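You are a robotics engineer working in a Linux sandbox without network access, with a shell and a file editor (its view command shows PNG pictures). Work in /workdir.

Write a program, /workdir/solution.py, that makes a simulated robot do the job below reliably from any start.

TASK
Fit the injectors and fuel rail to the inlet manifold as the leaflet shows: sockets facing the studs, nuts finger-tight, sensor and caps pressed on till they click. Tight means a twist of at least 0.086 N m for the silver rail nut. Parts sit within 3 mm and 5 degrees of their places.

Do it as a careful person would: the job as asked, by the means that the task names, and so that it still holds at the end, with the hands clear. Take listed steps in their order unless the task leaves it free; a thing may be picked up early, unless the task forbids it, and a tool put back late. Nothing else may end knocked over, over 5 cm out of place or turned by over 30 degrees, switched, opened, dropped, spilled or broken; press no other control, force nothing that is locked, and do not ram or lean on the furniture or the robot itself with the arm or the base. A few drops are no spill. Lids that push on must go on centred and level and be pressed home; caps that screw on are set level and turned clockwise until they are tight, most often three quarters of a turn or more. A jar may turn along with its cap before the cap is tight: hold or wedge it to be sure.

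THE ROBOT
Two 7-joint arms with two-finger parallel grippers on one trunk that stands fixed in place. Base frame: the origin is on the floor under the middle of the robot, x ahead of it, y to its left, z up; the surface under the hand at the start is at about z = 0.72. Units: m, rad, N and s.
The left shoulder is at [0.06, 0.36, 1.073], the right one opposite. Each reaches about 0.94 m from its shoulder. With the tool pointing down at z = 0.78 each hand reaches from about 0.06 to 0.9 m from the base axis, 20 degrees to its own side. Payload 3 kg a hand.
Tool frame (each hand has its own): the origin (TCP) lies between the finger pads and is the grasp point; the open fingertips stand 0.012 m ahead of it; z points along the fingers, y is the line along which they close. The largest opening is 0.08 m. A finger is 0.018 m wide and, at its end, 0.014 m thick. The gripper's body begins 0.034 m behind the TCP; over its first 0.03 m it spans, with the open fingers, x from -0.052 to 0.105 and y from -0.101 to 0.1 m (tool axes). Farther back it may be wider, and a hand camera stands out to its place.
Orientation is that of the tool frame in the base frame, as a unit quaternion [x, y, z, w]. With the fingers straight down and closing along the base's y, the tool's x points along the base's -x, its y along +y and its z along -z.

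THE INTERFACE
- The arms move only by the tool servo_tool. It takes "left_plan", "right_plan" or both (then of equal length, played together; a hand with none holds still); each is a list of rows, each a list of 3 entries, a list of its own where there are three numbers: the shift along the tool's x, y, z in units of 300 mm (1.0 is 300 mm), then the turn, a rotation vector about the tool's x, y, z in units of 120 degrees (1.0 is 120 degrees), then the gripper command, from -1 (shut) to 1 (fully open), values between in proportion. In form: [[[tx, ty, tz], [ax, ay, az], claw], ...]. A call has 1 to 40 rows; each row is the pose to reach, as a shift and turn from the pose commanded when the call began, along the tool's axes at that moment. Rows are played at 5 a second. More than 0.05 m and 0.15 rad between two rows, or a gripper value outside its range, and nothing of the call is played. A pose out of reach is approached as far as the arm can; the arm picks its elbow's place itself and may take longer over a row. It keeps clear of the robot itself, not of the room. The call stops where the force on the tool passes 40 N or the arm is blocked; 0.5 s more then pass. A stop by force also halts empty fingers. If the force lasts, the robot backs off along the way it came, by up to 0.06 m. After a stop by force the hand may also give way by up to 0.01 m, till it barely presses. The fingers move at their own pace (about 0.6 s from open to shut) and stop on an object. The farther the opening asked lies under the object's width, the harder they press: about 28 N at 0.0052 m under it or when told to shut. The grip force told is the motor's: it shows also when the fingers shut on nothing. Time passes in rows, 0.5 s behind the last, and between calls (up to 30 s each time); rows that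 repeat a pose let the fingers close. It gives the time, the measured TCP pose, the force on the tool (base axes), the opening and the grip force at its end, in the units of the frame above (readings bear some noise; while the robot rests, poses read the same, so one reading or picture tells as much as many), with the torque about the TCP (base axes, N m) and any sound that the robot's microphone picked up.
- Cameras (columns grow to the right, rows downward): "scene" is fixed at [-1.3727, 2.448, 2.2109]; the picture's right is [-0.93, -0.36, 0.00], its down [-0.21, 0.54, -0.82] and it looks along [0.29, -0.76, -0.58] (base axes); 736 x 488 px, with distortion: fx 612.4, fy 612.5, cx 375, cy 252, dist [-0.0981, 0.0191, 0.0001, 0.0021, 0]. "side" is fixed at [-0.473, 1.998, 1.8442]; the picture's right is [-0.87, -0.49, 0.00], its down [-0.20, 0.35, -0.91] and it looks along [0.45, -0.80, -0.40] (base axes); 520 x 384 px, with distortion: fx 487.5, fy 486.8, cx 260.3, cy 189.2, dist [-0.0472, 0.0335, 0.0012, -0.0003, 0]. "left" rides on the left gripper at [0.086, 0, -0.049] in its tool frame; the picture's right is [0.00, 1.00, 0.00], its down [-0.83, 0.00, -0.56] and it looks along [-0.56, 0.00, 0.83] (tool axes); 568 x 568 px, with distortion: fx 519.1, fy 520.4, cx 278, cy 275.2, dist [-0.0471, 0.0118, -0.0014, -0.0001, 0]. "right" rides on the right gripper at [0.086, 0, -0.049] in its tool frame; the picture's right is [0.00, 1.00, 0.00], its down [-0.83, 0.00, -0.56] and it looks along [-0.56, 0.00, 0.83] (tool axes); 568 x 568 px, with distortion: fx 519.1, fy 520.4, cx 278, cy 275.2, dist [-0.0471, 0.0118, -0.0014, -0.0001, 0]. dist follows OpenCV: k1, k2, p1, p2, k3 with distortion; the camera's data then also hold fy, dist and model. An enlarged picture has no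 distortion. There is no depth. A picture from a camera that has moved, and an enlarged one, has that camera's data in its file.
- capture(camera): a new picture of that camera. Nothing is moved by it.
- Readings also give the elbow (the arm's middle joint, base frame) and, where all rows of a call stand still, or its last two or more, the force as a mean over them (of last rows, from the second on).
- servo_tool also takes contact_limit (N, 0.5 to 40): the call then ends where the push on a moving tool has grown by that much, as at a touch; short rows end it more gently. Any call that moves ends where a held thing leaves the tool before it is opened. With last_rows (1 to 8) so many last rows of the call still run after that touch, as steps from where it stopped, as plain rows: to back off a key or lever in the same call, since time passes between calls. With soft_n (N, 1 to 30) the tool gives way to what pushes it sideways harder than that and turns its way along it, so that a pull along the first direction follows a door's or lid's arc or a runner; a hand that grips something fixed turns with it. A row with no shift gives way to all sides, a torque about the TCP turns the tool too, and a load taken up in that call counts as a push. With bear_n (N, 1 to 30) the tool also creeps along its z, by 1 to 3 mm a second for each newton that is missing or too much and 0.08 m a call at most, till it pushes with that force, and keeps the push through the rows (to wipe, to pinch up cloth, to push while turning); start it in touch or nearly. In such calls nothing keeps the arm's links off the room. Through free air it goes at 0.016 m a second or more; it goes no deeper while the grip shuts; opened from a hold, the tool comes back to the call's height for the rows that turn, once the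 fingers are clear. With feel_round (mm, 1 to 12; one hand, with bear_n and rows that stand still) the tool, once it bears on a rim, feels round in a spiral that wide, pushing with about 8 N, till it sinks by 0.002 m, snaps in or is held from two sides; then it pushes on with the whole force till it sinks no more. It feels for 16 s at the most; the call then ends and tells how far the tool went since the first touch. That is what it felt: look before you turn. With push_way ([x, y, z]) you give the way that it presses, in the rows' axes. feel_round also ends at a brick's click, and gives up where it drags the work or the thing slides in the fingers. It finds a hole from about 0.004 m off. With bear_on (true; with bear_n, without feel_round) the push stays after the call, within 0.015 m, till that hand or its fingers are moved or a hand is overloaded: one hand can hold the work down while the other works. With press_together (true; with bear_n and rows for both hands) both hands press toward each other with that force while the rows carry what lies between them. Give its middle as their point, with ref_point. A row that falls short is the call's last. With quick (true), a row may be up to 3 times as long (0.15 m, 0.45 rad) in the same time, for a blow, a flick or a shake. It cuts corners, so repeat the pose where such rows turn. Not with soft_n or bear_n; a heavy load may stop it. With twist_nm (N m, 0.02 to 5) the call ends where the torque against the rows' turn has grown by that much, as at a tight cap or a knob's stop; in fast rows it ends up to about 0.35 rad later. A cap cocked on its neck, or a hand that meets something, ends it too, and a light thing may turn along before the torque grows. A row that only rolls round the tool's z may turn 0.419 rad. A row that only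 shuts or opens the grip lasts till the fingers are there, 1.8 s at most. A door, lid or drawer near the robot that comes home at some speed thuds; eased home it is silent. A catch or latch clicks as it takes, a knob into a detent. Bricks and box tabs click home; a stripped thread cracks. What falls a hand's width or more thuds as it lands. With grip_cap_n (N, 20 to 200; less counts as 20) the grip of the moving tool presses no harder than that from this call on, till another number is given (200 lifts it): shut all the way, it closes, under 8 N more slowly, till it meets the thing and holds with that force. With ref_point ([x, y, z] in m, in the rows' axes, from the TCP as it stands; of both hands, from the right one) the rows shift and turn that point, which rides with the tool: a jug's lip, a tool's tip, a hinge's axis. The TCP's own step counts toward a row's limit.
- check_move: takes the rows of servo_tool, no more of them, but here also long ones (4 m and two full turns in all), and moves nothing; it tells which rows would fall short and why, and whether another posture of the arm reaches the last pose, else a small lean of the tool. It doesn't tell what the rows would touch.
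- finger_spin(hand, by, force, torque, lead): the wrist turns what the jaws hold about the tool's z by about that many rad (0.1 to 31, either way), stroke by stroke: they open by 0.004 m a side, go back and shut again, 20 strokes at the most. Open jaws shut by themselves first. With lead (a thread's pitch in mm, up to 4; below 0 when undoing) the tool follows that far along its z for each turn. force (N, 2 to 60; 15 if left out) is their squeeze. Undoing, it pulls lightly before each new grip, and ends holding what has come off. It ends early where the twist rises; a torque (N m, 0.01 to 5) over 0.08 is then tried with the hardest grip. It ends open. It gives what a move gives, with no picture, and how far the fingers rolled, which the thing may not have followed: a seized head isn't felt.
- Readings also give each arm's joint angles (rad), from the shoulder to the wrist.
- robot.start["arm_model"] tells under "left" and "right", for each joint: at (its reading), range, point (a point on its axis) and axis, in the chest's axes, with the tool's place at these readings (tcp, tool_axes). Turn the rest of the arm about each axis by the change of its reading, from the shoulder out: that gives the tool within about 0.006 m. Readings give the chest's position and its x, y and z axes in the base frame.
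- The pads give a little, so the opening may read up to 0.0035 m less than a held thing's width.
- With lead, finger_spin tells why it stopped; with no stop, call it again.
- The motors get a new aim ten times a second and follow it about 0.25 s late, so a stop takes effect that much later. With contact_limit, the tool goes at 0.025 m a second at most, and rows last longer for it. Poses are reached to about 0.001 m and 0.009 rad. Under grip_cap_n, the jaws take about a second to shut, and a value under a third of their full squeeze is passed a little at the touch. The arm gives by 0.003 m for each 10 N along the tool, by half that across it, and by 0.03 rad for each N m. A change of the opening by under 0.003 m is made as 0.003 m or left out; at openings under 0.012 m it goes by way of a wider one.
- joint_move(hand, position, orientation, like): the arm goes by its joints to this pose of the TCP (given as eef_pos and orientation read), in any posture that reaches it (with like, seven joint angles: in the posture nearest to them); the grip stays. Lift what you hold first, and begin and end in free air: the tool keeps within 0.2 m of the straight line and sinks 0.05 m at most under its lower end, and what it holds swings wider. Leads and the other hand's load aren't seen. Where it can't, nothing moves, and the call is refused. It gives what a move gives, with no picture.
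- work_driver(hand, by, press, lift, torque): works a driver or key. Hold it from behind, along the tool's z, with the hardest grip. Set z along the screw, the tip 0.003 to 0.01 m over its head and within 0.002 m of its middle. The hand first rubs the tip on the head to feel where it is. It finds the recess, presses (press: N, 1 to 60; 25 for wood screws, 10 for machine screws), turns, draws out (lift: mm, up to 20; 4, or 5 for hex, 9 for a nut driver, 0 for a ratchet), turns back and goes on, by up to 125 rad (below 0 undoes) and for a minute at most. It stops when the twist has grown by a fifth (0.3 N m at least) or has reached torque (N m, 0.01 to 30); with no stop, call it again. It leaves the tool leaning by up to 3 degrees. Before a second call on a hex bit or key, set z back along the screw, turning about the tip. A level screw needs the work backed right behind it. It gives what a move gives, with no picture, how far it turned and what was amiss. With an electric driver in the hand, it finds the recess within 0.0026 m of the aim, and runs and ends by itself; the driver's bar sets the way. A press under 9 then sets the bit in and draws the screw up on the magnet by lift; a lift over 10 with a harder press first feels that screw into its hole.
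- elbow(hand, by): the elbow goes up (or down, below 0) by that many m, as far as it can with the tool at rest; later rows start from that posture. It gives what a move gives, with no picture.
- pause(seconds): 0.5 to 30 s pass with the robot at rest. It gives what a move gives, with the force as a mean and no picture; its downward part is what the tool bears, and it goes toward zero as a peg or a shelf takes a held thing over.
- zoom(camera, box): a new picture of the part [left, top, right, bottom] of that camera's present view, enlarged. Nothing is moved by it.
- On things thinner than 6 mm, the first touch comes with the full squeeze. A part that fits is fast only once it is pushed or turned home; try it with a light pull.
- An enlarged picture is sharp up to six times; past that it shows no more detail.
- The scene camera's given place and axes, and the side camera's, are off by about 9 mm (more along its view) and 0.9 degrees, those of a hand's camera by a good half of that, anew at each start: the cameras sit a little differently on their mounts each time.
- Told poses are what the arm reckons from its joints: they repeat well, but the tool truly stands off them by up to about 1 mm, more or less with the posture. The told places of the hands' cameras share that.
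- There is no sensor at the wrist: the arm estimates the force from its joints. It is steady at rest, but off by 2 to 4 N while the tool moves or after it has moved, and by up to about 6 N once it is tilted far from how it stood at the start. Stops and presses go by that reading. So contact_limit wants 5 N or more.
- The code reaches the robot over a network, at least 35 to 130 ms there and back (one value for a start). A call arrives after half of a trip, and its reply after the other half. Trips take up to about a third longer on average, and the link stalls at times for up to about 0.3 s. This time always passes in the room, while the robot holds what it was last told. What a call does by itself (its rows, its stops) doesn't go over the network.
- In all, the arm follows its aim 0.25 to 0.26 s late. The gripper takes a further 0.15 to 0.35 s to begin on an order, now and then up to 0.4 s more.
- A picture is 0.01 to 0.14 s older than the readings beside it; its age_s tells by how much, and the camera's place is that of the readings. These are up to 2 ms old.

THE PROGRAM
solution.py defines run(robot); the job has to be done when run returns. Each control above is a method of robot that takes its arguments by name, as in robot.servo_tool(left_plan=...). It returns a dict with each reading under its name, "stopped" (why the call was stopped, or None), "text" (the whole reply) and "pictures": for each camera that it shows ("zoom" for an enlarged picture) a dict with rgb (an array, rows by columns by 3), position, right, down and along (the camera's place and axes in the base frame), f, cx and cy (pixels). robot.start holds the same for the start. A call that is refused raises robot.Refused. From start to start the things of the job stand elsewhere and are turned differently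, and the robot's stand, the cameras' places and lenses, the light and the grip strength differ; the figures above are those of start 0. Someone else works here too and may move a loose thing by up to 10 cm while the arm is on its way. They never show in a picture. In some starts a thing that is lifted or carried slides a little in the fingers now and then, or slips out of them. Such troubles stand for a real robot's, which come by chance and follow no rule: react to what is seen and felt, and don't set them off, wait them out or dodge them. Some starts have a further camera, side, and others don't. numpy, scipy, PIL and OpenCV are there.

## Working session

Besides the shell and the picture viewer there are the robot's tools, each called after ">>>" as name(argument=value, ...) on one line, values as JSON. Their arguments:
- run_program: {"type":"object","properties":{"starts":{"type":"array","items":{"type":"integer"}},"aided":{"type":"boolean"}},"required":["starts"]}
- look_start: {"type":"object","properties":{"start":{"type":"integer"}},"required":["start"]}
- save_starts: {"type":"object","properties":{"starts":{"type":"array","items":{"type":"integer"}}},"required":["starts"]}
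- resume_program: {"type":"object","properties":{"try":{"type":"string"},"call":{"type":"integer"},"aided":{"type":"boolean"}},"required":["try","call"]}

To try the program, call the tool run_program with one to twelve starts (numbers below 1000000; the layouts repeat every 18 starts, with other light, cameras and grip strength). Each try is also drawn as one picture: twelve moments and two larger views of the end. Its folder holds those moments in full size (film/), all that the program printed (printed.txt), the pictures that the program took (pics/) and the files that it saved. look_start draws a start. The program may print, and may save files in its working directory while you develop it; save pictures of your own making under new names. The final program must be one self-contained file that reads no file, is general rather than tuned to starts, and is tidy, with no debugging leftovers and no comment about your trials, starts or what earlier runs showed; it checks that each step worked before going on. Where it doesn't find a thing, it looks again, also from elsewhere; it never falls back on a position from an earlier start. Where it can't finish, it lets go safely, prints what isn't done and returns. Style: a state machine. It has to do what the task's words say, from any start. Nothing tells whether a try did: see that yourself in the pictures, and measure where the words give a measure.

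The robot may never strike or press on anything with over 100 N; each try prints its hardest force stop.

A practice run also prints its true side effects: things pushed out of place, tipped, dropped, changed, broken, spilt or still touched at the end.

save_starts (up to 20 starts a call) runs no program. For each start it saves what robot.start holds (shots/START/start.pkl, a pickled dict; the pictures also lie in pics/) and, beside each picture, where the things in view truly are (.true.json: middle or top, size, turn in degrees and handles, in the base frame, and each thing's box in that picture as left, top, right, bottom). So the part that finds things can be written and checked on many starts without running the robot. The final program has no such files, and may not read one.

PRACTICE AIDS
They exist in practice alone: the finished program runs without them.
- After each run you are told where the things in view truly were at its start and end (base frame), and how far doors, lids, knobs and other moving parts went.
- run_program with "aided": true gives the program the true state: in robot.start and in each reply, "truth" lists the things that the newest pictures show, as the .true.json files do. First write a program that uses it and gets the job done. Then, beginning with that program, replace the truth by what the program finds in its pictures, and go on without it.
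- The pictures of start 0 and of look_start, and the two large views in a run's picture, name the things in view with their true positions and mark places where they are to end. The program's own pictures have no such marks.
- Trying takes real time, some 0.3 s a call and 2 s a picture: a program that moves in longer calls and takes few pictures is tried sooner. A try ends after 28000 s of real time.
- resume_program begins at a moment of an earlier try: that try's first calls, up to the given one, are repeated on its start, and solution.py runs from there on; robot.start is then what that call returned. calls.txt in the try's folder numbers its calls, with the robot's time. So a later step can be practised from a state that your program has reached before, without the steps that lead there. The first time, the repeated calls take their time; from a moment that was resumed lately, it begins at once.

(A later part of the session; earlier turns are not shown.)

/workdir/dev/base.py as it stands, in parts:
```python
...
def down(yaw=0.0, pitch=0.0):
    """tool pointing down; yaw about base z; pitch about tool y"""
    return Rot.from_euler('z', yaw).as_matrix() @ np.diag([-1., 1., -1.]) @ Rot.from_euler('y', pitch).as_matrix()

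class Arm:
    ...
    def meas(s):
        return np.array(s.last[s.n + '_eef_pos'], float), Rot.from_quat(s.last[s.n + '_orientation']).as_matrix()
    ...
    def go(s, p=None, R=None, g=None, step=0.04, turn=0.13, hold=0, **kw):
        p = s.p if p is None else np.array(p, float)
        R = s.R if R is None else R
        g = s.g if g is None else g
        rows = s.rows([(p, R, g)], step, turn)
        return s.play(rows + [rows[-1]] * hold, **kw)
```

>>> run_program(starts=[0], aided=true)

```text
start 0: the program ran to its end; ended at 2 s after 12 calls; force stops 0; side effects: none; picture: runs/002_start0/film.png
truly, at the start (base frame, m): fuel injector middle [0.542, 0.215, 0.728], turned -161.0 degrees; fuel injector middle [0.663, 0.281, 0.728], turned 92.0 degrees; fuel injector middle [0.474, 0.226, 0.728], turned 131.0 degrees; rail spacer middle [0.522, -0.167, 0.735], turned 5.0 degrees; fuel rail middle [0.627, -0.32, 0.74], turned -6.0 degrees; silver rail nut middle [0.601, -0.237, 0.725], turned -116.0 degrees; silver rail nut middle [0.809, -0.075, 0.725], turned 62.0 degrees; air sensor middle [0.768, 0.495, 0.731], turned 157.0 degrees; yellow vacuum cap middle [0.651, -0.14, 0.728], turned -18.0 degrees; red valve cap middle [0.782, 0.242, 0.728], turned -90.0 degrees
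truly, at the end (base frame, m): fuel injector middle [0.542, 0.215, 0.728], turned -161.0 degrees; fuel injector middle [0.663, 0.281, 0.728], turned 92.0 degrees; fuel injector middle [0.474, 0.226, 0.728], turned 131.0 degrees; rail spacer middle [0.522, -0.167, 0.735], turned 5.0 degrees; fuel rail middle [0.627, -0.32, 0.74], turned -6.0 degrees; silver rail nut middle [0.601, -0.237, 0.725], turned -116.0 degrees; silver rail nut middle [0.809, -0.075, 0.725], turned 62.0 degrees; air sensor middle [0.768, 0.495, 0.731], turned 157.0 degrees; yellow vacuum cap middle [0.651, -0.14, 0.728], turned -18.0 degrees; red valve cap middle [0.782, 0.242, 0.728], turned -90.0 degrees; leaflet middle [0.935, 0.247, 0.853], turned -86.0 degrees
right_orientation', 'right_wrist_force', 'right_moment', 'right_gripper_width', 'right_gripper_force', 'right_joint angles', 'right_elbow', "left joints allow a turn about the tool's z of", 'chest position', 'chest axes', 'truth', 'pictures']) dict_keys([])
taken
0.97 times; it has an f, cx and cy of its own
{'position': array([0.5215, 0.2489, 1.1359]), 'right': array([ 0.0012,  1.    , -0.0025]), 'down': array([0.584 , 0.0013, 0.8118]), 'along': array([ 0.8118, -0.0024, -0.584 ]), 'f': 504.9, 'cx': 277.7, 'cy': 274.2, 'age_s': 0.038, 'rgb': (568, 568, 3)}
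{'position': array([0.522 , 0.2494, 1.136 ]), 'right': array([ 0.0013,  1.    , -0.0031]), 'down': array([0.5845, 0.0017, 0.8114]), 'along': array([ 0.8114, -0.0029, -0.5845]), 'f': 1009.8, 'cx': -4.1, 'cy': -9.3, 'age_s': 0.048, 'rgb': (568, 568, 3)}
dict_keys(['stopped', 'text', '1.95 times; it has an f, cx and cy of its own', 'truth', 'pictures'])
[{'name': 'fuel injector', 'centre': [0.542, 0.215, 0.728], 'size': [0.017, 0.03, 0.08], 'yaw': -161.0, 'tilt': 90, 'foot_top_z': [0.719, 0.738]}, {'name': 'fuel injector', 'centre': [0.663, 0.281, 0.728], 'size': [0.017, 0.03, 0.08], 'yaw': 92.0, 'tilt': 90, 'foot_top_z': [0.719, 0.738]}, {'name': 'fuel injector', 'centre': [0.474, 0.226, 0.728], 'size': [0.017, 0.03, 0.08], 'yaw': 131.0, 'tilt': 90, 'foot_top_z': [0.719, 0.738]}, {'name': 'rail spacer', 'centre': [0.522, -0.167, 0.735], 'size': [0.017, 0.017, 0.03], 'yaw': 5.0, 'tilt': 0, 'foot_top_z': [0.72, 0.75]}, {'name': 'fuel rail', 'centre': [0.627, -0.32, 0.74], 'size': [0.222, 0.061, 0.04], 'yaw': -6.0, 'tilt': 0, 'foot_top_z': [0.72, 0.76]}, {'name': 'silver rail nut', 'centre': [0.601, -0.237, 0.725], 'size': [0.017, 0.017, 0.011], 'yaw': -116.0, 'tilt': 0, 'foot_top_z': [0.72, 0.731]}, {'name': 'silver rail nut', 'centre': [0.809, -0.075, 0.725], 'size': [0.017, 0.017, 0.011], 'yaw': 62.0, 'tilt': 0, 'foot_top_z': [0.72, 0.731]}, {'name': 'air sensor', 'centre': [0.768, 0.495, 0.731], 'size': [0.022, 0.038, 0.029], 'yaw': 157.0, 'tilt': 90, 'foot_top_z': [0.72, 0.742]}, {'name': 'yellow vacuum cap', 'centre': [0.651, -0.14, 0.728], 'size': [0.015, 0.015, 0.017], 'yaw': -18.0, 'tilt': 0, 'foot_top_z': [0.72, 0.737]}, {'name': 'red valve cap', 'centre': [0.782, 0.242, 0.728], 'size': [0.015, 0.015, 0.017], 'yaw': -90.0, 'tilt': 0, 'foot_top_z': [0.72, 0.737]}, {'name':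 'leaflet', 'centre': [0.935, 0.247, 0.853], 'size': [0.42, 0.193, 0.265], 'yaw': -86.0, 'tilt': 0, 'foot_top_z': [0.72, 0.985]}]
```

```bash
cd /workdir; ls -R runs/002_start0; cat runs/002_start0/printed.txt | head -30; cat runs/002_start0/calls.txt; cat runs/002_start0/pics/*zoom.json | head -c 700
```

```text
runs/002_start0:
calls.txt
film
film.png
pics
printed.txt
solution.py

runs/002_start0/film:
00_0s.png
01_0s.png
02_0s.png
03_0s.png
04_0s.png
05_0s.png
06_2s.png
07_2s.png
08_2s.png
09_2s.png
10_2s.png
11_2s.png

runs/002_start0/pics:
000_left.json
000_left.png
000_right.json
000_right.png
000_scene.json
000_scene.png
000_side.json
000_side.png
002_left.json
002_left.png
003_zoom.json
003_zoom.png
004_zoom.json
004_zoom.png
005_zoom.json
005_zoom.png
006_zoom.json
006_zoom.png
007_zoom.json
007_zoom.png
008_zoom.json
008_zoom.png
009_zoom.json
009_zoom.png
010_zoom.json
010_zoom.png
011_zoom.json
011_zoom.png
012_zoom.json
012_zoom.png
t: 1.2
left_eef_pos: [0.6198, 0.25, 1.1199]
left_orientation: [0.0, 0.985, -0.001, 0.172]
left_wrist_force: [1.2, 1.3, 2.0]
left_moment: [-0.24, 0.13, -0.07]
left_gripper_width: 0.0799
left_gripper_force: 0.0
left_joint angles: [0.105, -0.127, 0.099, 2.196, -0.082, 0.735, 0.257]
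left_elbow: [0.1001, 0.3469, 1.397]
right_eef_pos: [0.5805, -0.3345, 1.134]
right_orientation: [0.0, 1.0, 0.001, 0.001]
right_wrist_force: [-0.1, 0.1, -0.3]
right_moment: [-0.02, 0.01, -0.01]
right_gripper_width: 0.0799
right_gripper_force: 0.0
right_joint angles: [0.026, -0.12, 0.023, 2.046, 0.005, 1.215, 0.045]
right_elbow: [0.104, -0.3569, 1.3969]
left joints allow a turn about the tool's z of: [3.84, -1.745]
chest position: [-0.0, -0.0, 1.0731]
chest axes: [[1.0, 0.0001, -0.0001], [-0.0001, 1.0, 0.0], [0.0001, 0.0, 1.0]]
dict_keys(['stopped', 'text', 't', 'left_eef_pos', 'left_orientation', 'left_wrist_force', 'left_moment', 'left_gripper_width', 'left_gripper_force', 'left_joint angles', 'left_elbow', 'right_eef_pos', 'right_orientation', 'right_wrist_force', 'right_moment', 'right_gripper_width', 'right_gripper_force', 'right_joint angles', 'right_elbow', "left joints allow a turn about the tool's z of", 'chest position', 'chest axes', 'truth', 'pictures']) dict_keys([])
taken
0.97 times; it has an f, cx and cy of its own
{'position': array([0.5215, 0.2489, 1.1359]), 'right': array([ 0.0012,  1.    , -0.0025]), 'down': array([0.584 , 0.0013, 0.8118]), 'along': array([ 0.8118, -0.0024, -0.584 ]), 'f': 504.9, 'cx': 277.7, 'cy': 274.2, 'age_s': 0.038, 'rgb': (568, 568, 3)}
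{'position': array([0.522 , 0.2494, 1.136 ]), 'right': array([ 0.0013,  1.    , -0.0031]), 'down': array([0.5845, 0.0017, 0.8114]), 'along': array([ 0.8114, -0.0029, -0.5845]), 'f': 1009.8, 'cx': -4.1, 'cy': -9.3, 'age_s': 0.048, 'rgb': (568, 568, 3)}
dict_keys(['stopped', 'text', '1.95 times; it has an f, cx and cy of its own', 'truth', 'pictures'])
[{'name': 'fuel injector', 'centre': [0.542, 0.215, 0.728], 'size': [0.017, 0.03, 0.08], 'yaw': -161.0, 'tilt': 90, 'foot_top_z': [0.719, 0.738]}, {'name': 'fuel injector', 'centre': [0.663, 0.281, 0.728], 'size': [0.017, 0.03, 0.08], 'yaw': 92.0, 'tilt': 90, 'foot_top_z': [0.719, 0.738]}, {'name': 'fuel injector', 'centre': [0.474, 0.226, 0.728], 'size': [0.017, 0.03, 0.08], 'yaw': 131.0, 'tilt': 90, 'foot_top_z': [0.719, 0.738]}, {'name': 'rail spacer', 'centre': [0.522, -0.167, 0.735], 'size': [0.017, 0.017, 0.03], 'yaw': 5.0, 'tilt': 0, 'foot_top_z': [0.72, 0.75]}, {'name': 'fuel rail', 'centre': [0.627, -0.32, 0.74], 'size': [0.222, 0.061, 0.04], 'yaw': -6.0, 'tilt': 0, 'foot_top_z': [0.72, 0.76]}, {'name': 'silver rail nut', 'centre': [0.601, -0.237, 0.725], 'size': [0.017, 0.017, 0.011], 'yaw': -116.0, 'tilt': 0, 'foot_top_z': [0.72, 0.731]}, {'name': 'silver rail nut', 'centre': [0.809, -0.075, 0.725], 'size': [0.017, 0.017, 0.011], 'yaw': 62.0, 'tilt': 0, 'foot_top_z': [0.72, 0.731]}, {'name': 'air sensor', 'centre': [0.768, 0.495, 0.731], 'size': [0.022, 0.038, 0.029], 'yaw': 157.0, 'tilt': 90, 'foot_top_z': [0.72, 0.742]}, {'name': 'yellow vacuum cap', 'centre': [0.651, -0.14, 0.728], 'size': [0.015, 0.015, 0.017], 'yaw': -18.0, 'tilt': 0, 'foot_top_z': [0.72, 0.737]}, {'name': 'red valve cap', 'centre': [0.782, 0.242, 0.728], 'size': [0.015, 0.015, 0.017], 'yaw': -90.0, 'tilt': 0, 'foot_top_z': [0.72, 0.737]}, {'name':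 'leaflet', 'centre': [0.935, 0.247, 0.853], 'size': [0.42, 0.193, 0.265], 'yaw': -86.0, 'tilt': 0, 'foot_top_z': [0.72, 0.985]}]
1 1.2 s servo_tool
2 1.3 s capture
3 1.4 s zoom
4 1.4 s zoom
5 1.5 s zoom
6 1.6 s zoom
7 1.7 s zoom
8 1.8 s zoom
9 1.8 s zoom
10 1.9 s zoom
11 2.0 s zoom
12 2.1 s zoom
{"position": [0.5215, 0.2489, 1.1359], "right": [0.0012, 1.0, -0.0025], "down": [0.584, 0.0013, 0.8118], "along": [0.8118, -0.0024, -0.584], "f": 504.9, "cx": 277.7, "cy": 274.2, "age_s": 0.038}{"position": [0.522, 0.2492, 1.1361], "right": [0.0012, 1.0, -0.0028], "down": [0.5839, 0.0015, 0.8118], "along": [0.8118, -0.0027, -0.5839], "f": 1015.4, "cx": 555.9, "cy": 549.2, "age_s": 0.028}{"position": [0.522, 0.2493, 1.1361], "right": [0.0013, 1.0, -0.0029], "down": [0.5842, 0.0015, 0.8116], "along": [0.8116, -0.0028, -0.5842], "f": 1021.0, "cx": 556.1, "cy": 269.5, "age_s": 0.041}{"position": [0.5219, 0.2493, 1.1361], "right": [0.0013, 1.0, -0.003], "down": [0.5842, 0.0016, 0.8116], "along": 
```

```bash
cd /workdir; python3 -c "
from PIL import Image
W=Image.new('RGB',(568*3,568*2))
for i,s in enumerate(['002_left','003_zoom','005_zoom','008_zoom','011_zoom','009_zoom']):
    W.paste(Image.open(f'runs/002_start0/pics/{s}.png').rotate(180),(568*(i%3),568*(i//3)))
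W.save('/tmp/m.png')
"
```

```text
(no output)
```

View /tmp/m.png

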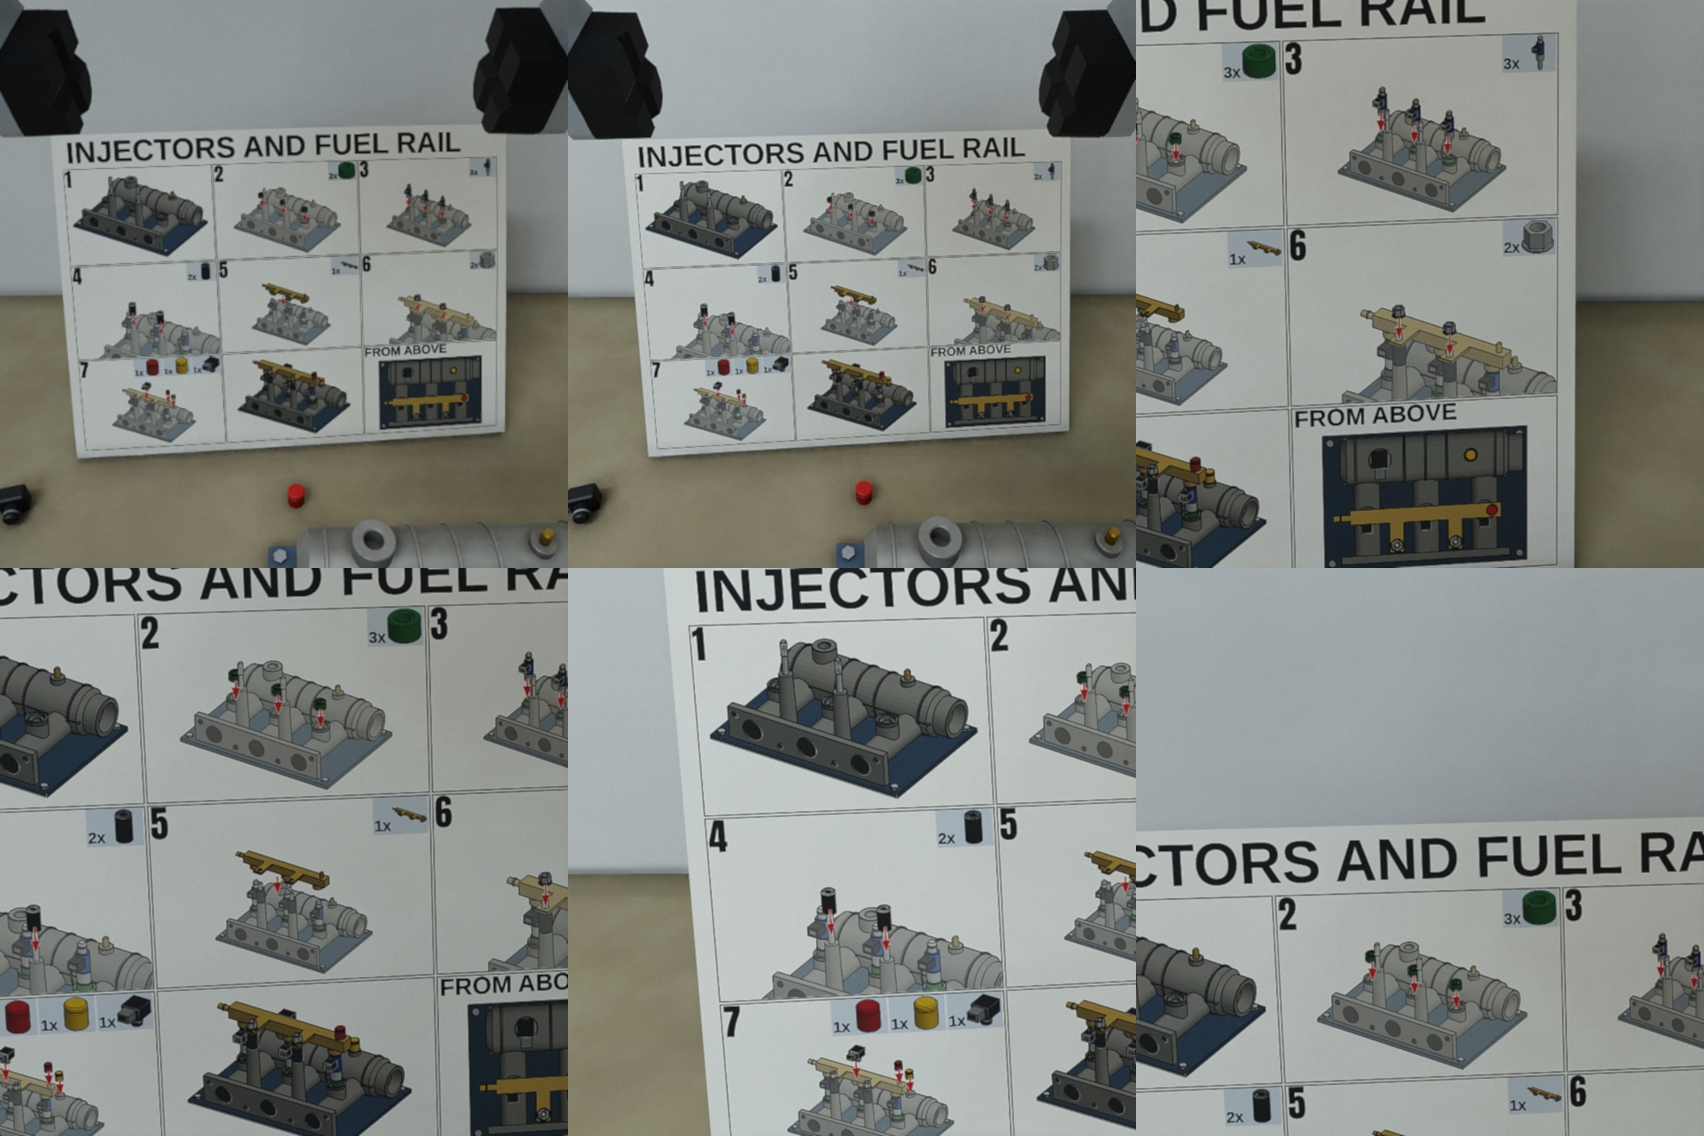

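```bash
cd /workdir; cat > dev/e1.py <<'EOF'
def run(robot):
    L = Arm(robot, 'left'); Rr = Arm(robot, 'right')
    r = L.go([0.62, 0.25, 1.12], down(0, -0.35), hold=5)
    for (x0,y0,x1,y1) in [(70,160,215,265),(215,160,360,265),(360,160,505,265),(70,262,220,362),(220,255,365,355),(360,250,505,350),(80,350,225,450),(225,345,365,445),(360,340,505,440)]:
        cx=568-(x0+x1)/2; cy=568-(y0+y1)/2
        r = robot.zoom(camera='left', box=[cx-72,cy-72,cx+72,cy+72])
    for p,yaw,pitch in [([0.60,0.13,1.0],0,0.595),([0.58,0.13,0.95],0,0.0),([0.58,0.2,0.95],-1.2,0.0),([0.56,0.13,0.90],0,-0.6),([0.62,0.22,0.90],-1.57,-0.7),([0.62,0.42,0.95],0,0.595),([0.62,0.42,0.85],0,0)]:
        r=L.go(p, down(yaw,pitch), hold=5)
        r=robot.capture(camera='left')
EOF
cat dev/base.py dev/e1.py > solution.py
```

```text
(no output)
```

>>> run_program(starts=[0], aided=true)

```text
start 0: the program ran to its end; ended at 30 s after 24 calls; force stops 0; side effects: none; picture: runs/003_start0/film.png
truly, at the start (base frame, m): fuel injector middle [0.542, 0.215, 0.728], turned -161.0 degrees; fuel injector middle [0.663, 0.281, 0.728], turned 92.0 degrees; fuel injector middle [0.474, 0.226, 0.728], turned 131.0 degrees; rail spacer middle [0.522, -0.167, 0.735], turned 5.0 degrees; fuel rail middle [0.627, -0.32, 0.74], turned -6.0 degrees; silver rail nut middle [0.601, -0.237, 0.725], turned -116.0 degrees; silver rail nut middle [0.809, -0.075, 0.725], turned 62.0 degrees; air sensor middle [0.768, 0.495, 0.731], turned 157.0 degrees; yellow vacuum cap middle [0.651, -0.14, 0.728], turned -18.0 degrees; red valve cap middle [0.782, 0.242, 0.728], turned -90.0 degrees
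truly, at the end (base frame, m): fuel injector middle [0.542, 0.215, 0.728], turned -161.0 degrees; fuel injector middle [0.663, 0.281, 0.728], turned 92.0 degrees; fuel injector middle [0.474, 0.226, 0.728], turned 131.0 degrees; rail spacer middle [0.522, -0.167, 0.735], turned 5.0 degrees; fuel rail middle [0.627, -0.32, 0.74], turned -6.0 degrees; silver rail nut middle [0.601, -0.237, 0.725], turned -116.0 degrees; silver rail nut middle [0.809, -0.075, 0.725], turned 62.0 degrees; air sensor middle [0.768, 0.495, 0.731], turned 157.0 degrees; yellow vacuum cap middle [0.651, -0.14, 0.728], turned -18.0 degrees; red valve cap middle [0.782, 0.242, 0.728], turned -90.0 degrees; leaflet middle [0.935, 0.247, 0.853], turned -86.0 degrees
```

```bash
cd /workdir; cat > dev/mont.py <<'EOF'
import sys,glob
from PIL import Image, ImageDraw
def mont(files,cols=3,size=568,rot=True,out='/tmp/m.png'):
    rows=(len(files)+cols-1)//cols
    W=Image.new('RGB',(size*cols,size*rows))
    for i,f in enumerate(files):
        im=Image.open(f).convert('RGB')
        if rot: im=im.rotate(180)
        im.thumbnail((size,size)) if im.width>size else None
        if im.width<size: im=im.resize((size,int(size*im.height/im.width)),Image.LANCZOS)
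        ImageDraw.Draw(im).text((3,3),f.split('/')[-1],fill=(255,0,255))
        W.paste(im,(size*(i%cols),size*(i//cols)))
    W.save(out)
if __name__=='__main__':
    import argparse
    a=argparse.ArgumentParser(); a.add_argument('f',nargs='+'); a.add_argument('-c',type=int,default=3); a.add_argument('-s',type=int,default=568); a.add_argument('-r',type=int,default=0); a.add_argument('-o',default='/tmp/m.png')
    a=a.parse_args(); mont(a.f,a.c,a.s,a.r,a.o)
EOF
ls runs/003_start0/pics/*.png; python3 dev/mont.py -r 1 runs/003_start0/pics/*zoom.png;  python3 dev/mont.py -r 1 -o /tmp/m2.png -c 4 runs/003_start0/pics/0[12]?_left.png
```

```text
runs/003_start0/pics/000_left.png
runs/003_start0/pics/000_right.png
runs/003_start0/pics/000_scene.png
runs/003_start0/pics/000_side.png
runs/003_start0/pics/002_zoom.png
runs/003_start0/pics/003_zoom.png
runs/003_start0/pics/004_zoom.png
runs/003_start0/pics/005_zoom.png
runs/003_start0/pics/006_zoom.png
runs/003_start0/pics/007_zoom.png
runs/003_start0/pics/008_zoom.png
runs/003_start0/pics/009_zoom.png
runs/003_start0/pics/010_zoom.png
runs/003_start0/pics/013_left.png
runs/003_start0/pics/015_left.png
runs/003_start0/pics/018_left.png
runs/003_start0/pics/020_left.png
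runs/003_start0/pics/023_left.png
runs/003_start0/pics/025_left.png
runs/003_start0/pics/028_left.png
```

View /tmp/m.png

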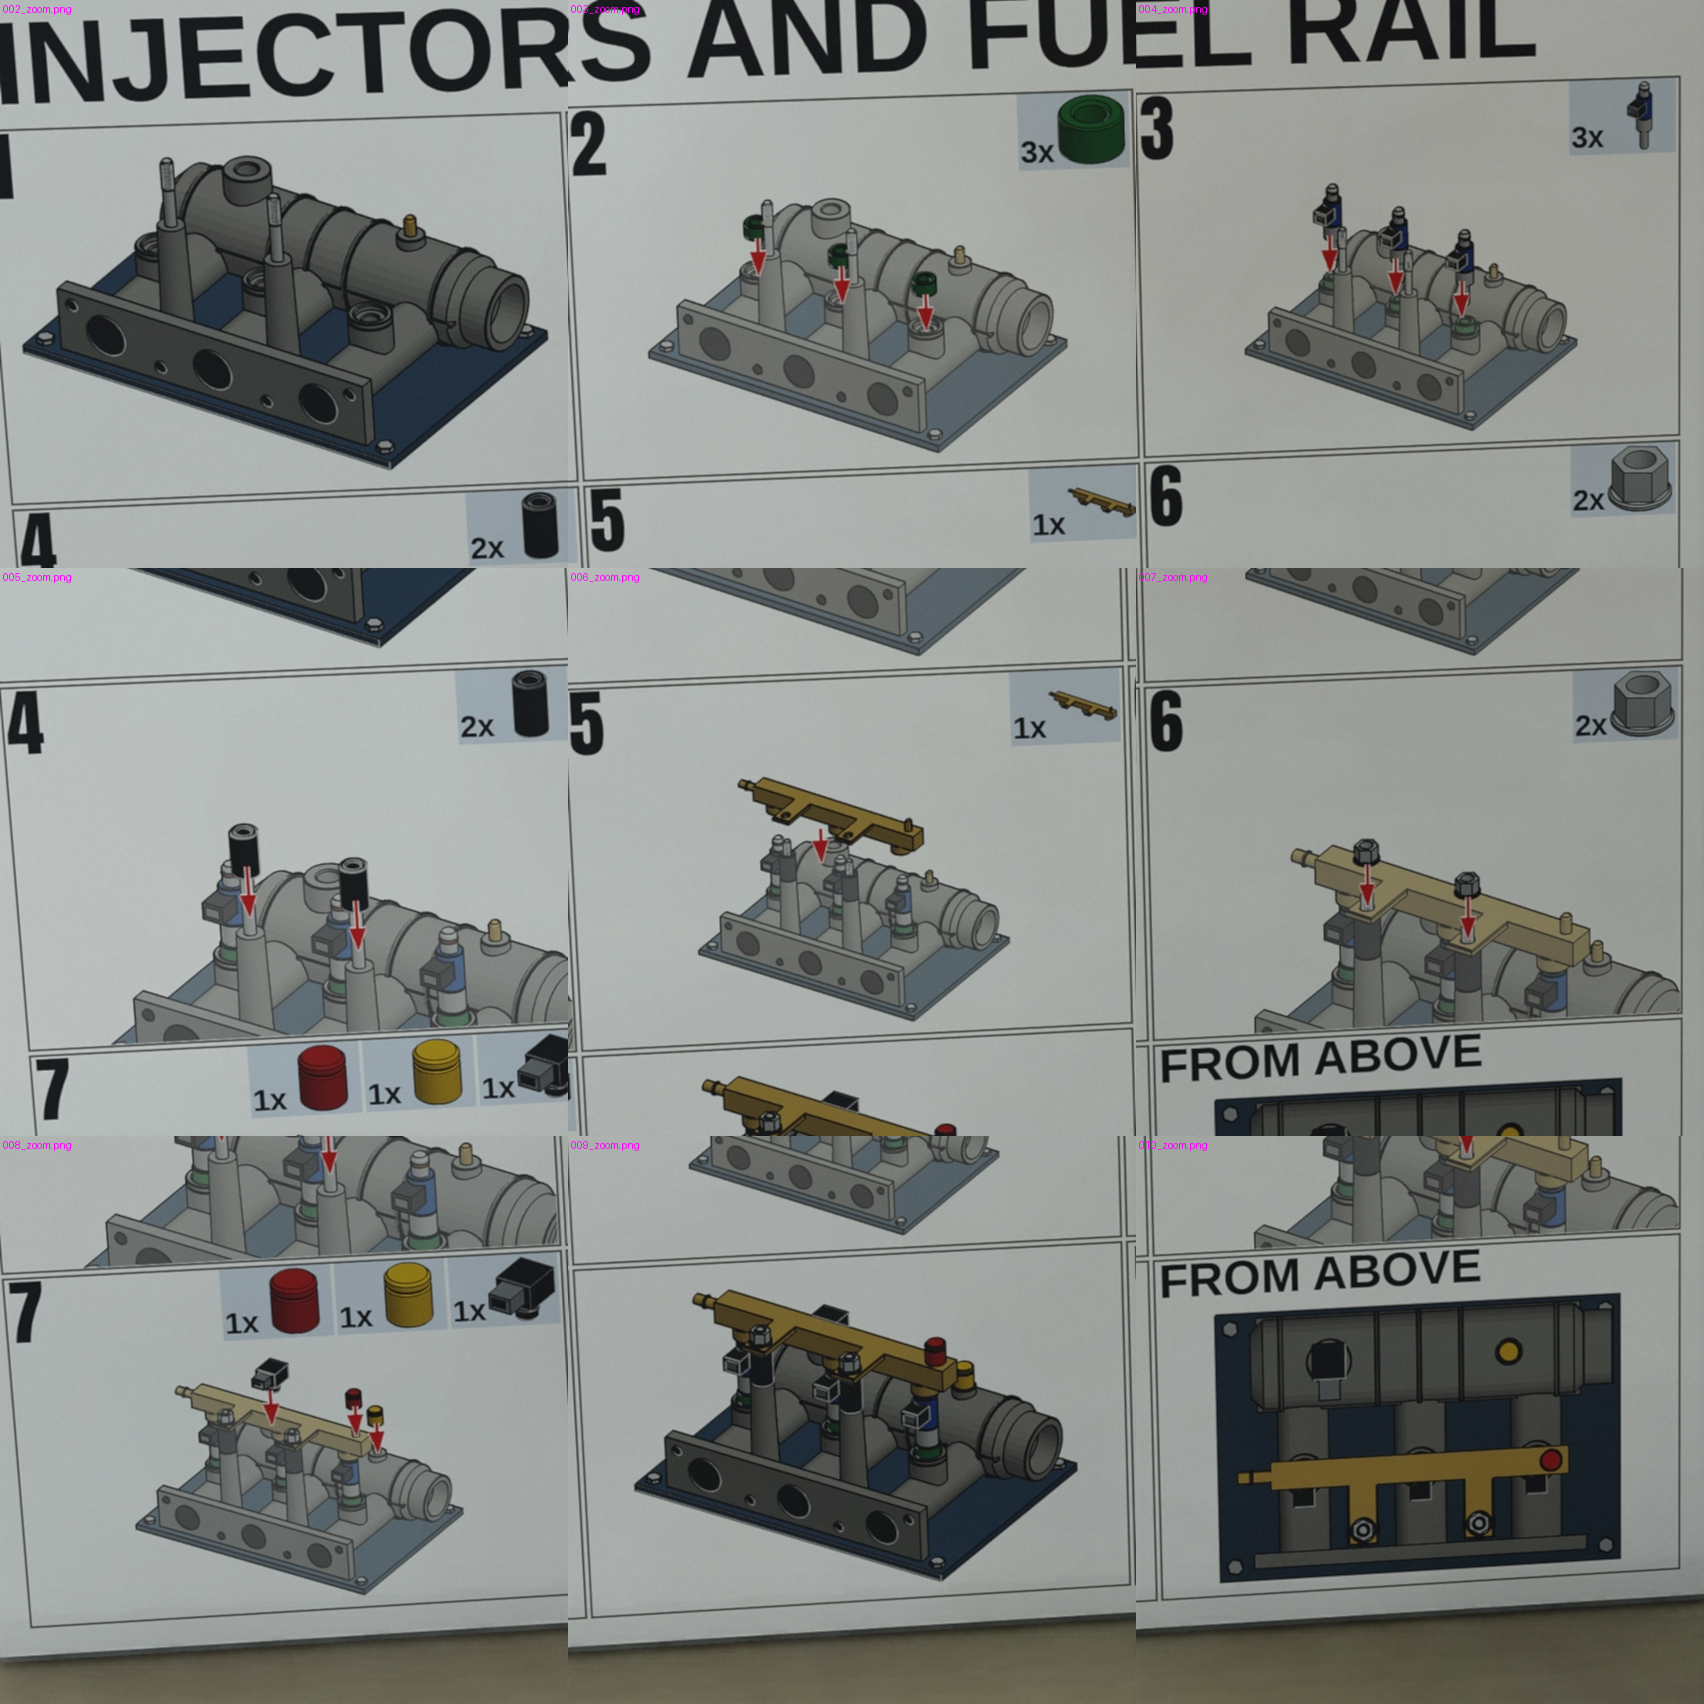

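View /tmp/m2.png

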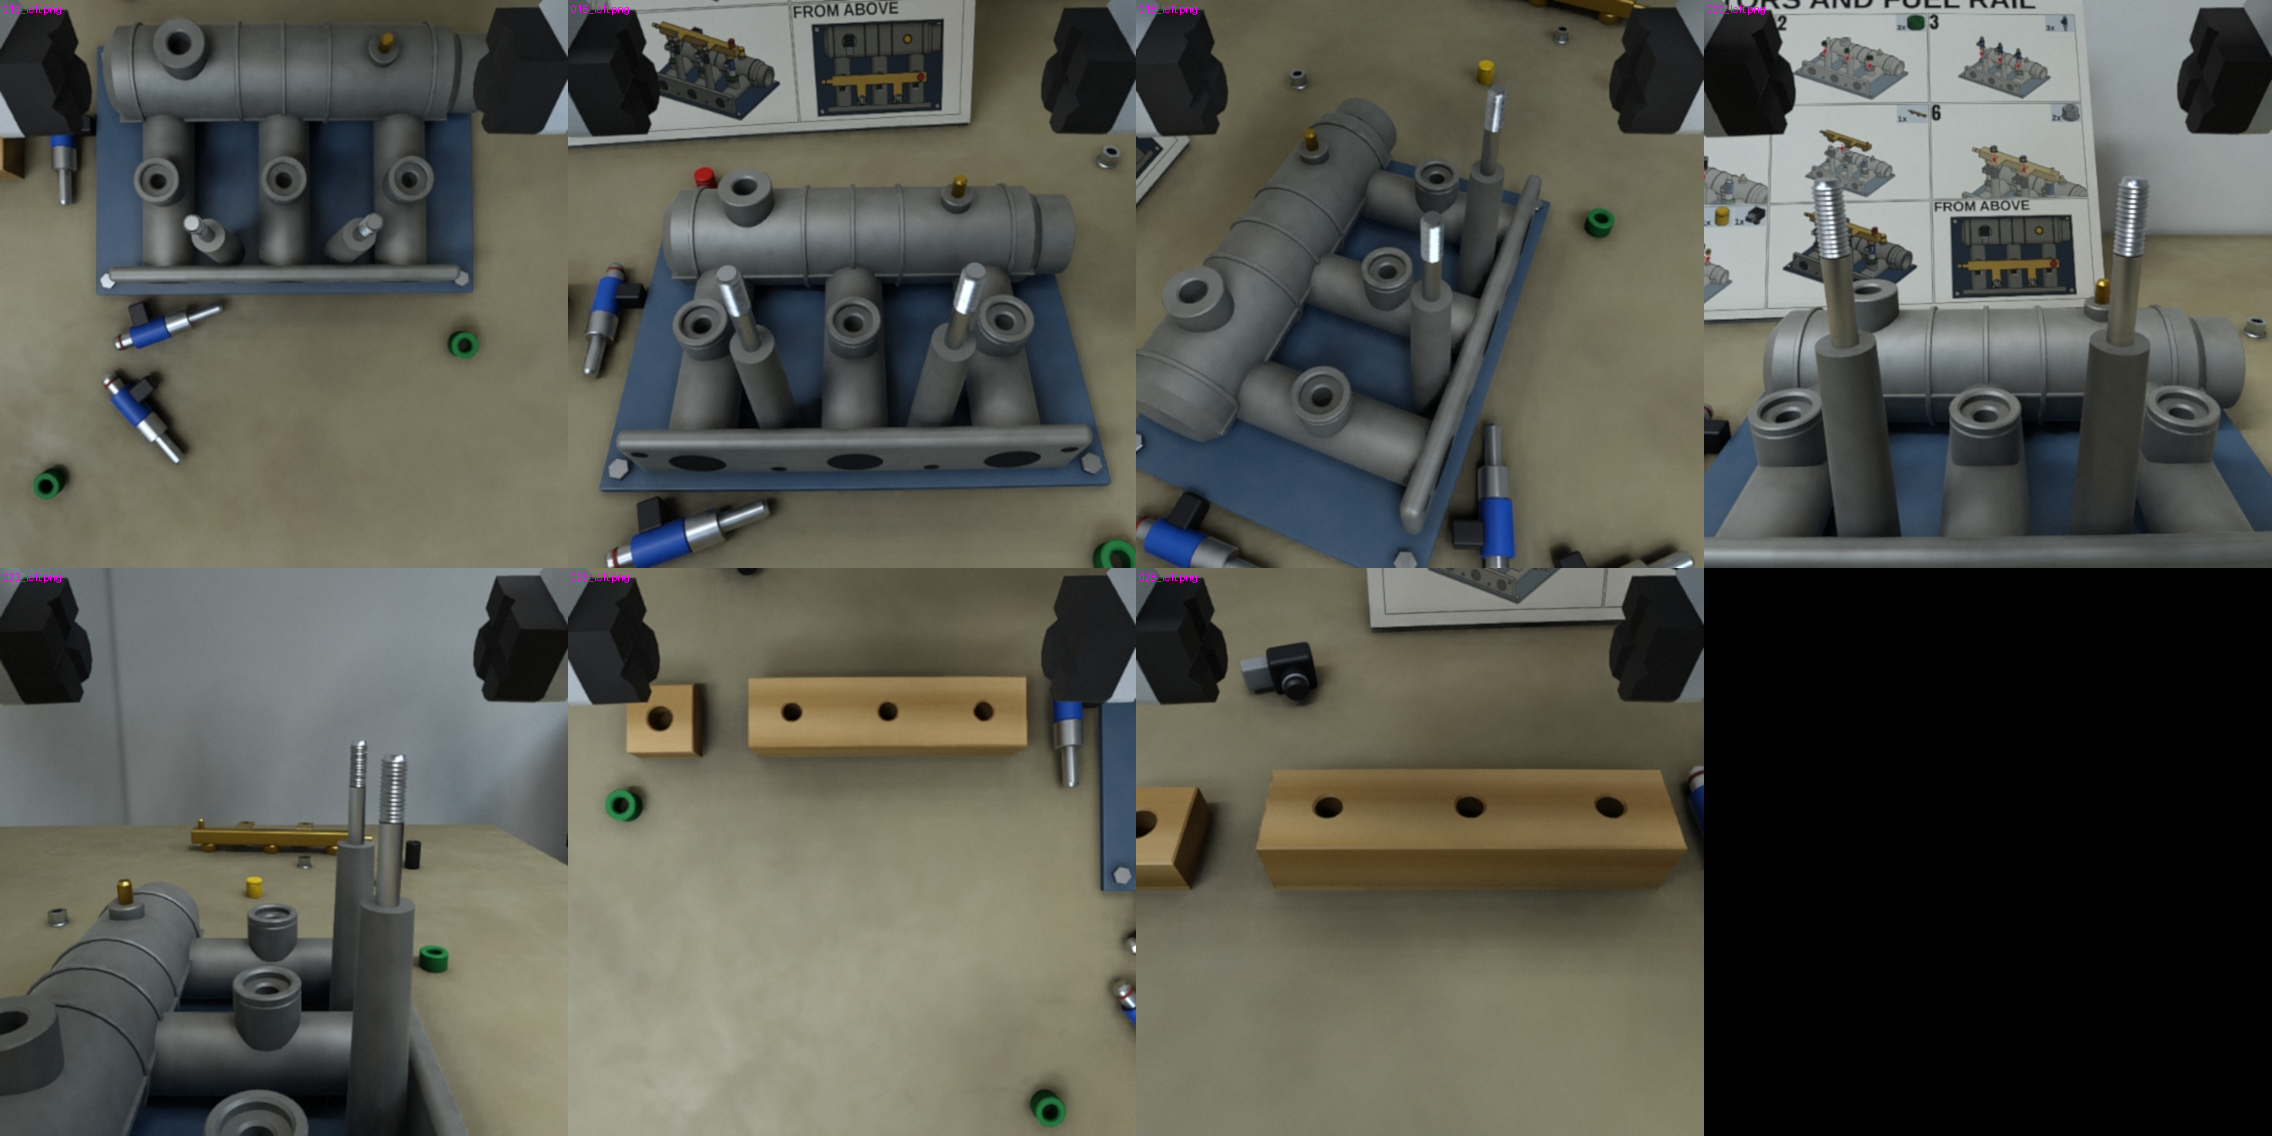

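View /workdir/runs/003_start0/film.png

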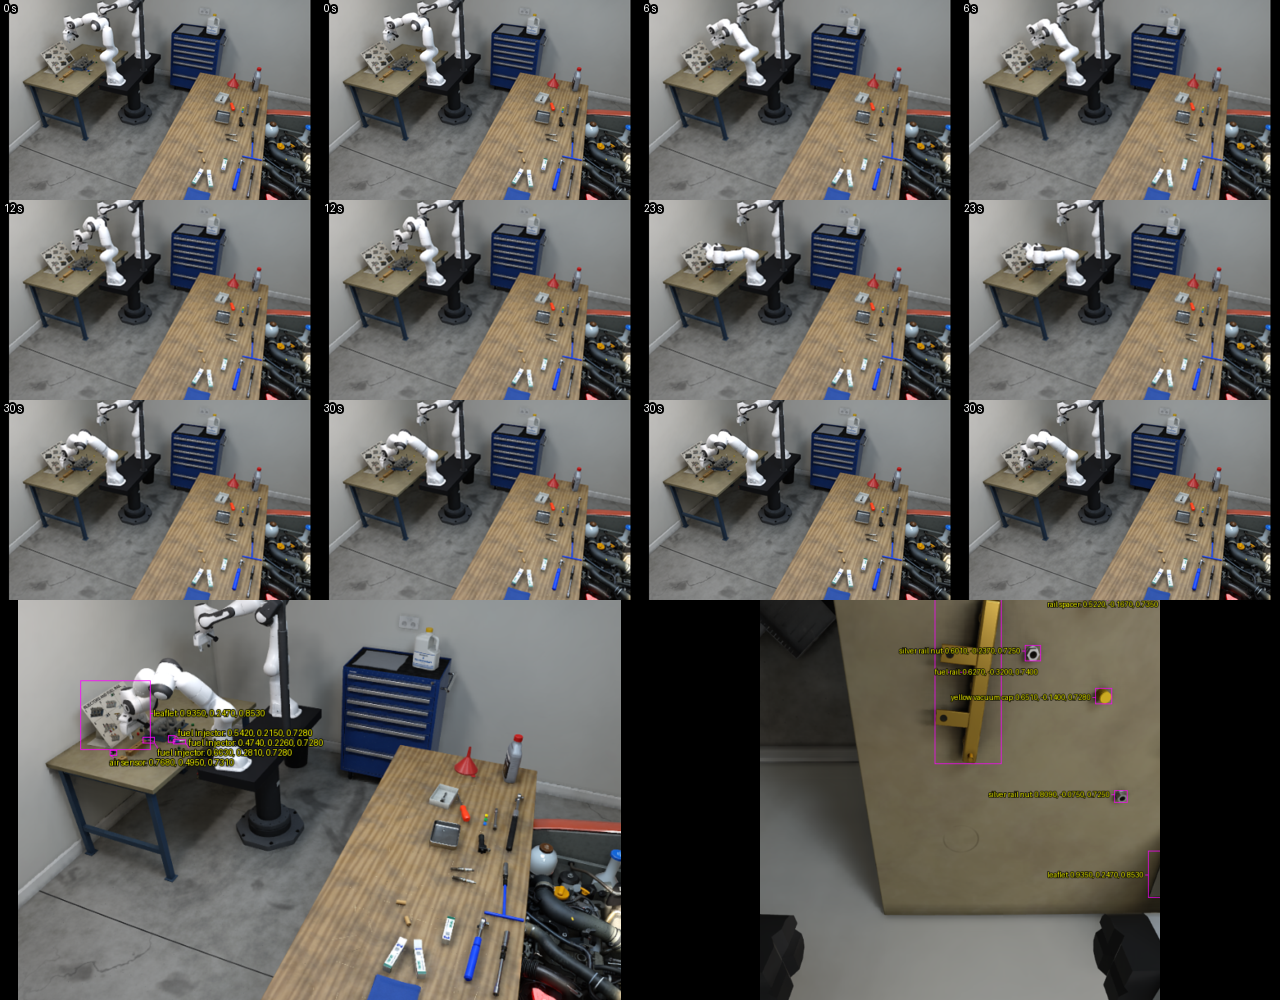

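```bash
cd /workdir; cat >> dev/base.py <<'EOF'

def both(robot, A, B, wa, wb, hold=0):
    ra, rb = A.rows([wa]), B.rows([wb])
    n = max(len(ra), len(rb)) + hold
    ra += [ra[-1]] * (n - len(ra)); rb += [rb[-1]] * (n - len(rb))
    plans = {}
    for s, rows in ((A, ra), (B, rb)):
        plans[s.n + '_plan'] = [[(s.R.T @ (p - s.p) / 0.3).tolist(), (Rot.from_matrix(s.R.T @ R).as_rotvec() / math.radians(120)).tolist(), float(g)] for p, R, g in rows]
    r = robot.servo_tool(**plans)
    for s, rows in ((A, ra), (B, rb)):
        s.last = r; s.p, s.R, s.g = rows[-1]
    if r['stopped']: print('STOP', r['stopped'])
    return r
LOG = []
def snap(arm, box=None, tag=''):
    r = arm.r.capture(camera=arm.n) if box is None else arm.r.zoom(camera=arm.n, box=box)
    pic = dict(r['pictures'][arm.n if box is None else 'zoom'])
    pic.update(arm=arm.n, tag=tag, pose=arm.meas(), cmd=(arm.p, arm.R), q=arm.last[arm.n + '_joint angles'], width=arm.last[arm.n + '_gripper_width'], truth=r.get('truth'))
    LOG.append(pic)
    return pic
def save():
    pickle.dump(LOG, open('log.pkl', 'wb'))
EOF
cat > dev/e1.py <<'EOF'
def run(robot):
    L = Arm(robot, 'left'); Rr = Arm(robot, 'right')
    for x,yl,yr in [(0.50,0.50,0.0),(0.50,0.15,-0.38),(0.72,0.15,-0.38),(0.72,0.50,0.0)]:
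        r=both(robot,L,Rr,([x,yl,1.12],down(0,0.45),1),([x,yr,1.12],down(0,0.45),1),hold=2)
        print(r['text'][:600])
        snap(L); snap(Rr)
    save()
EOF
cat dev/base.py dev/e1.py > solution.py
```

```text
(no output)
```

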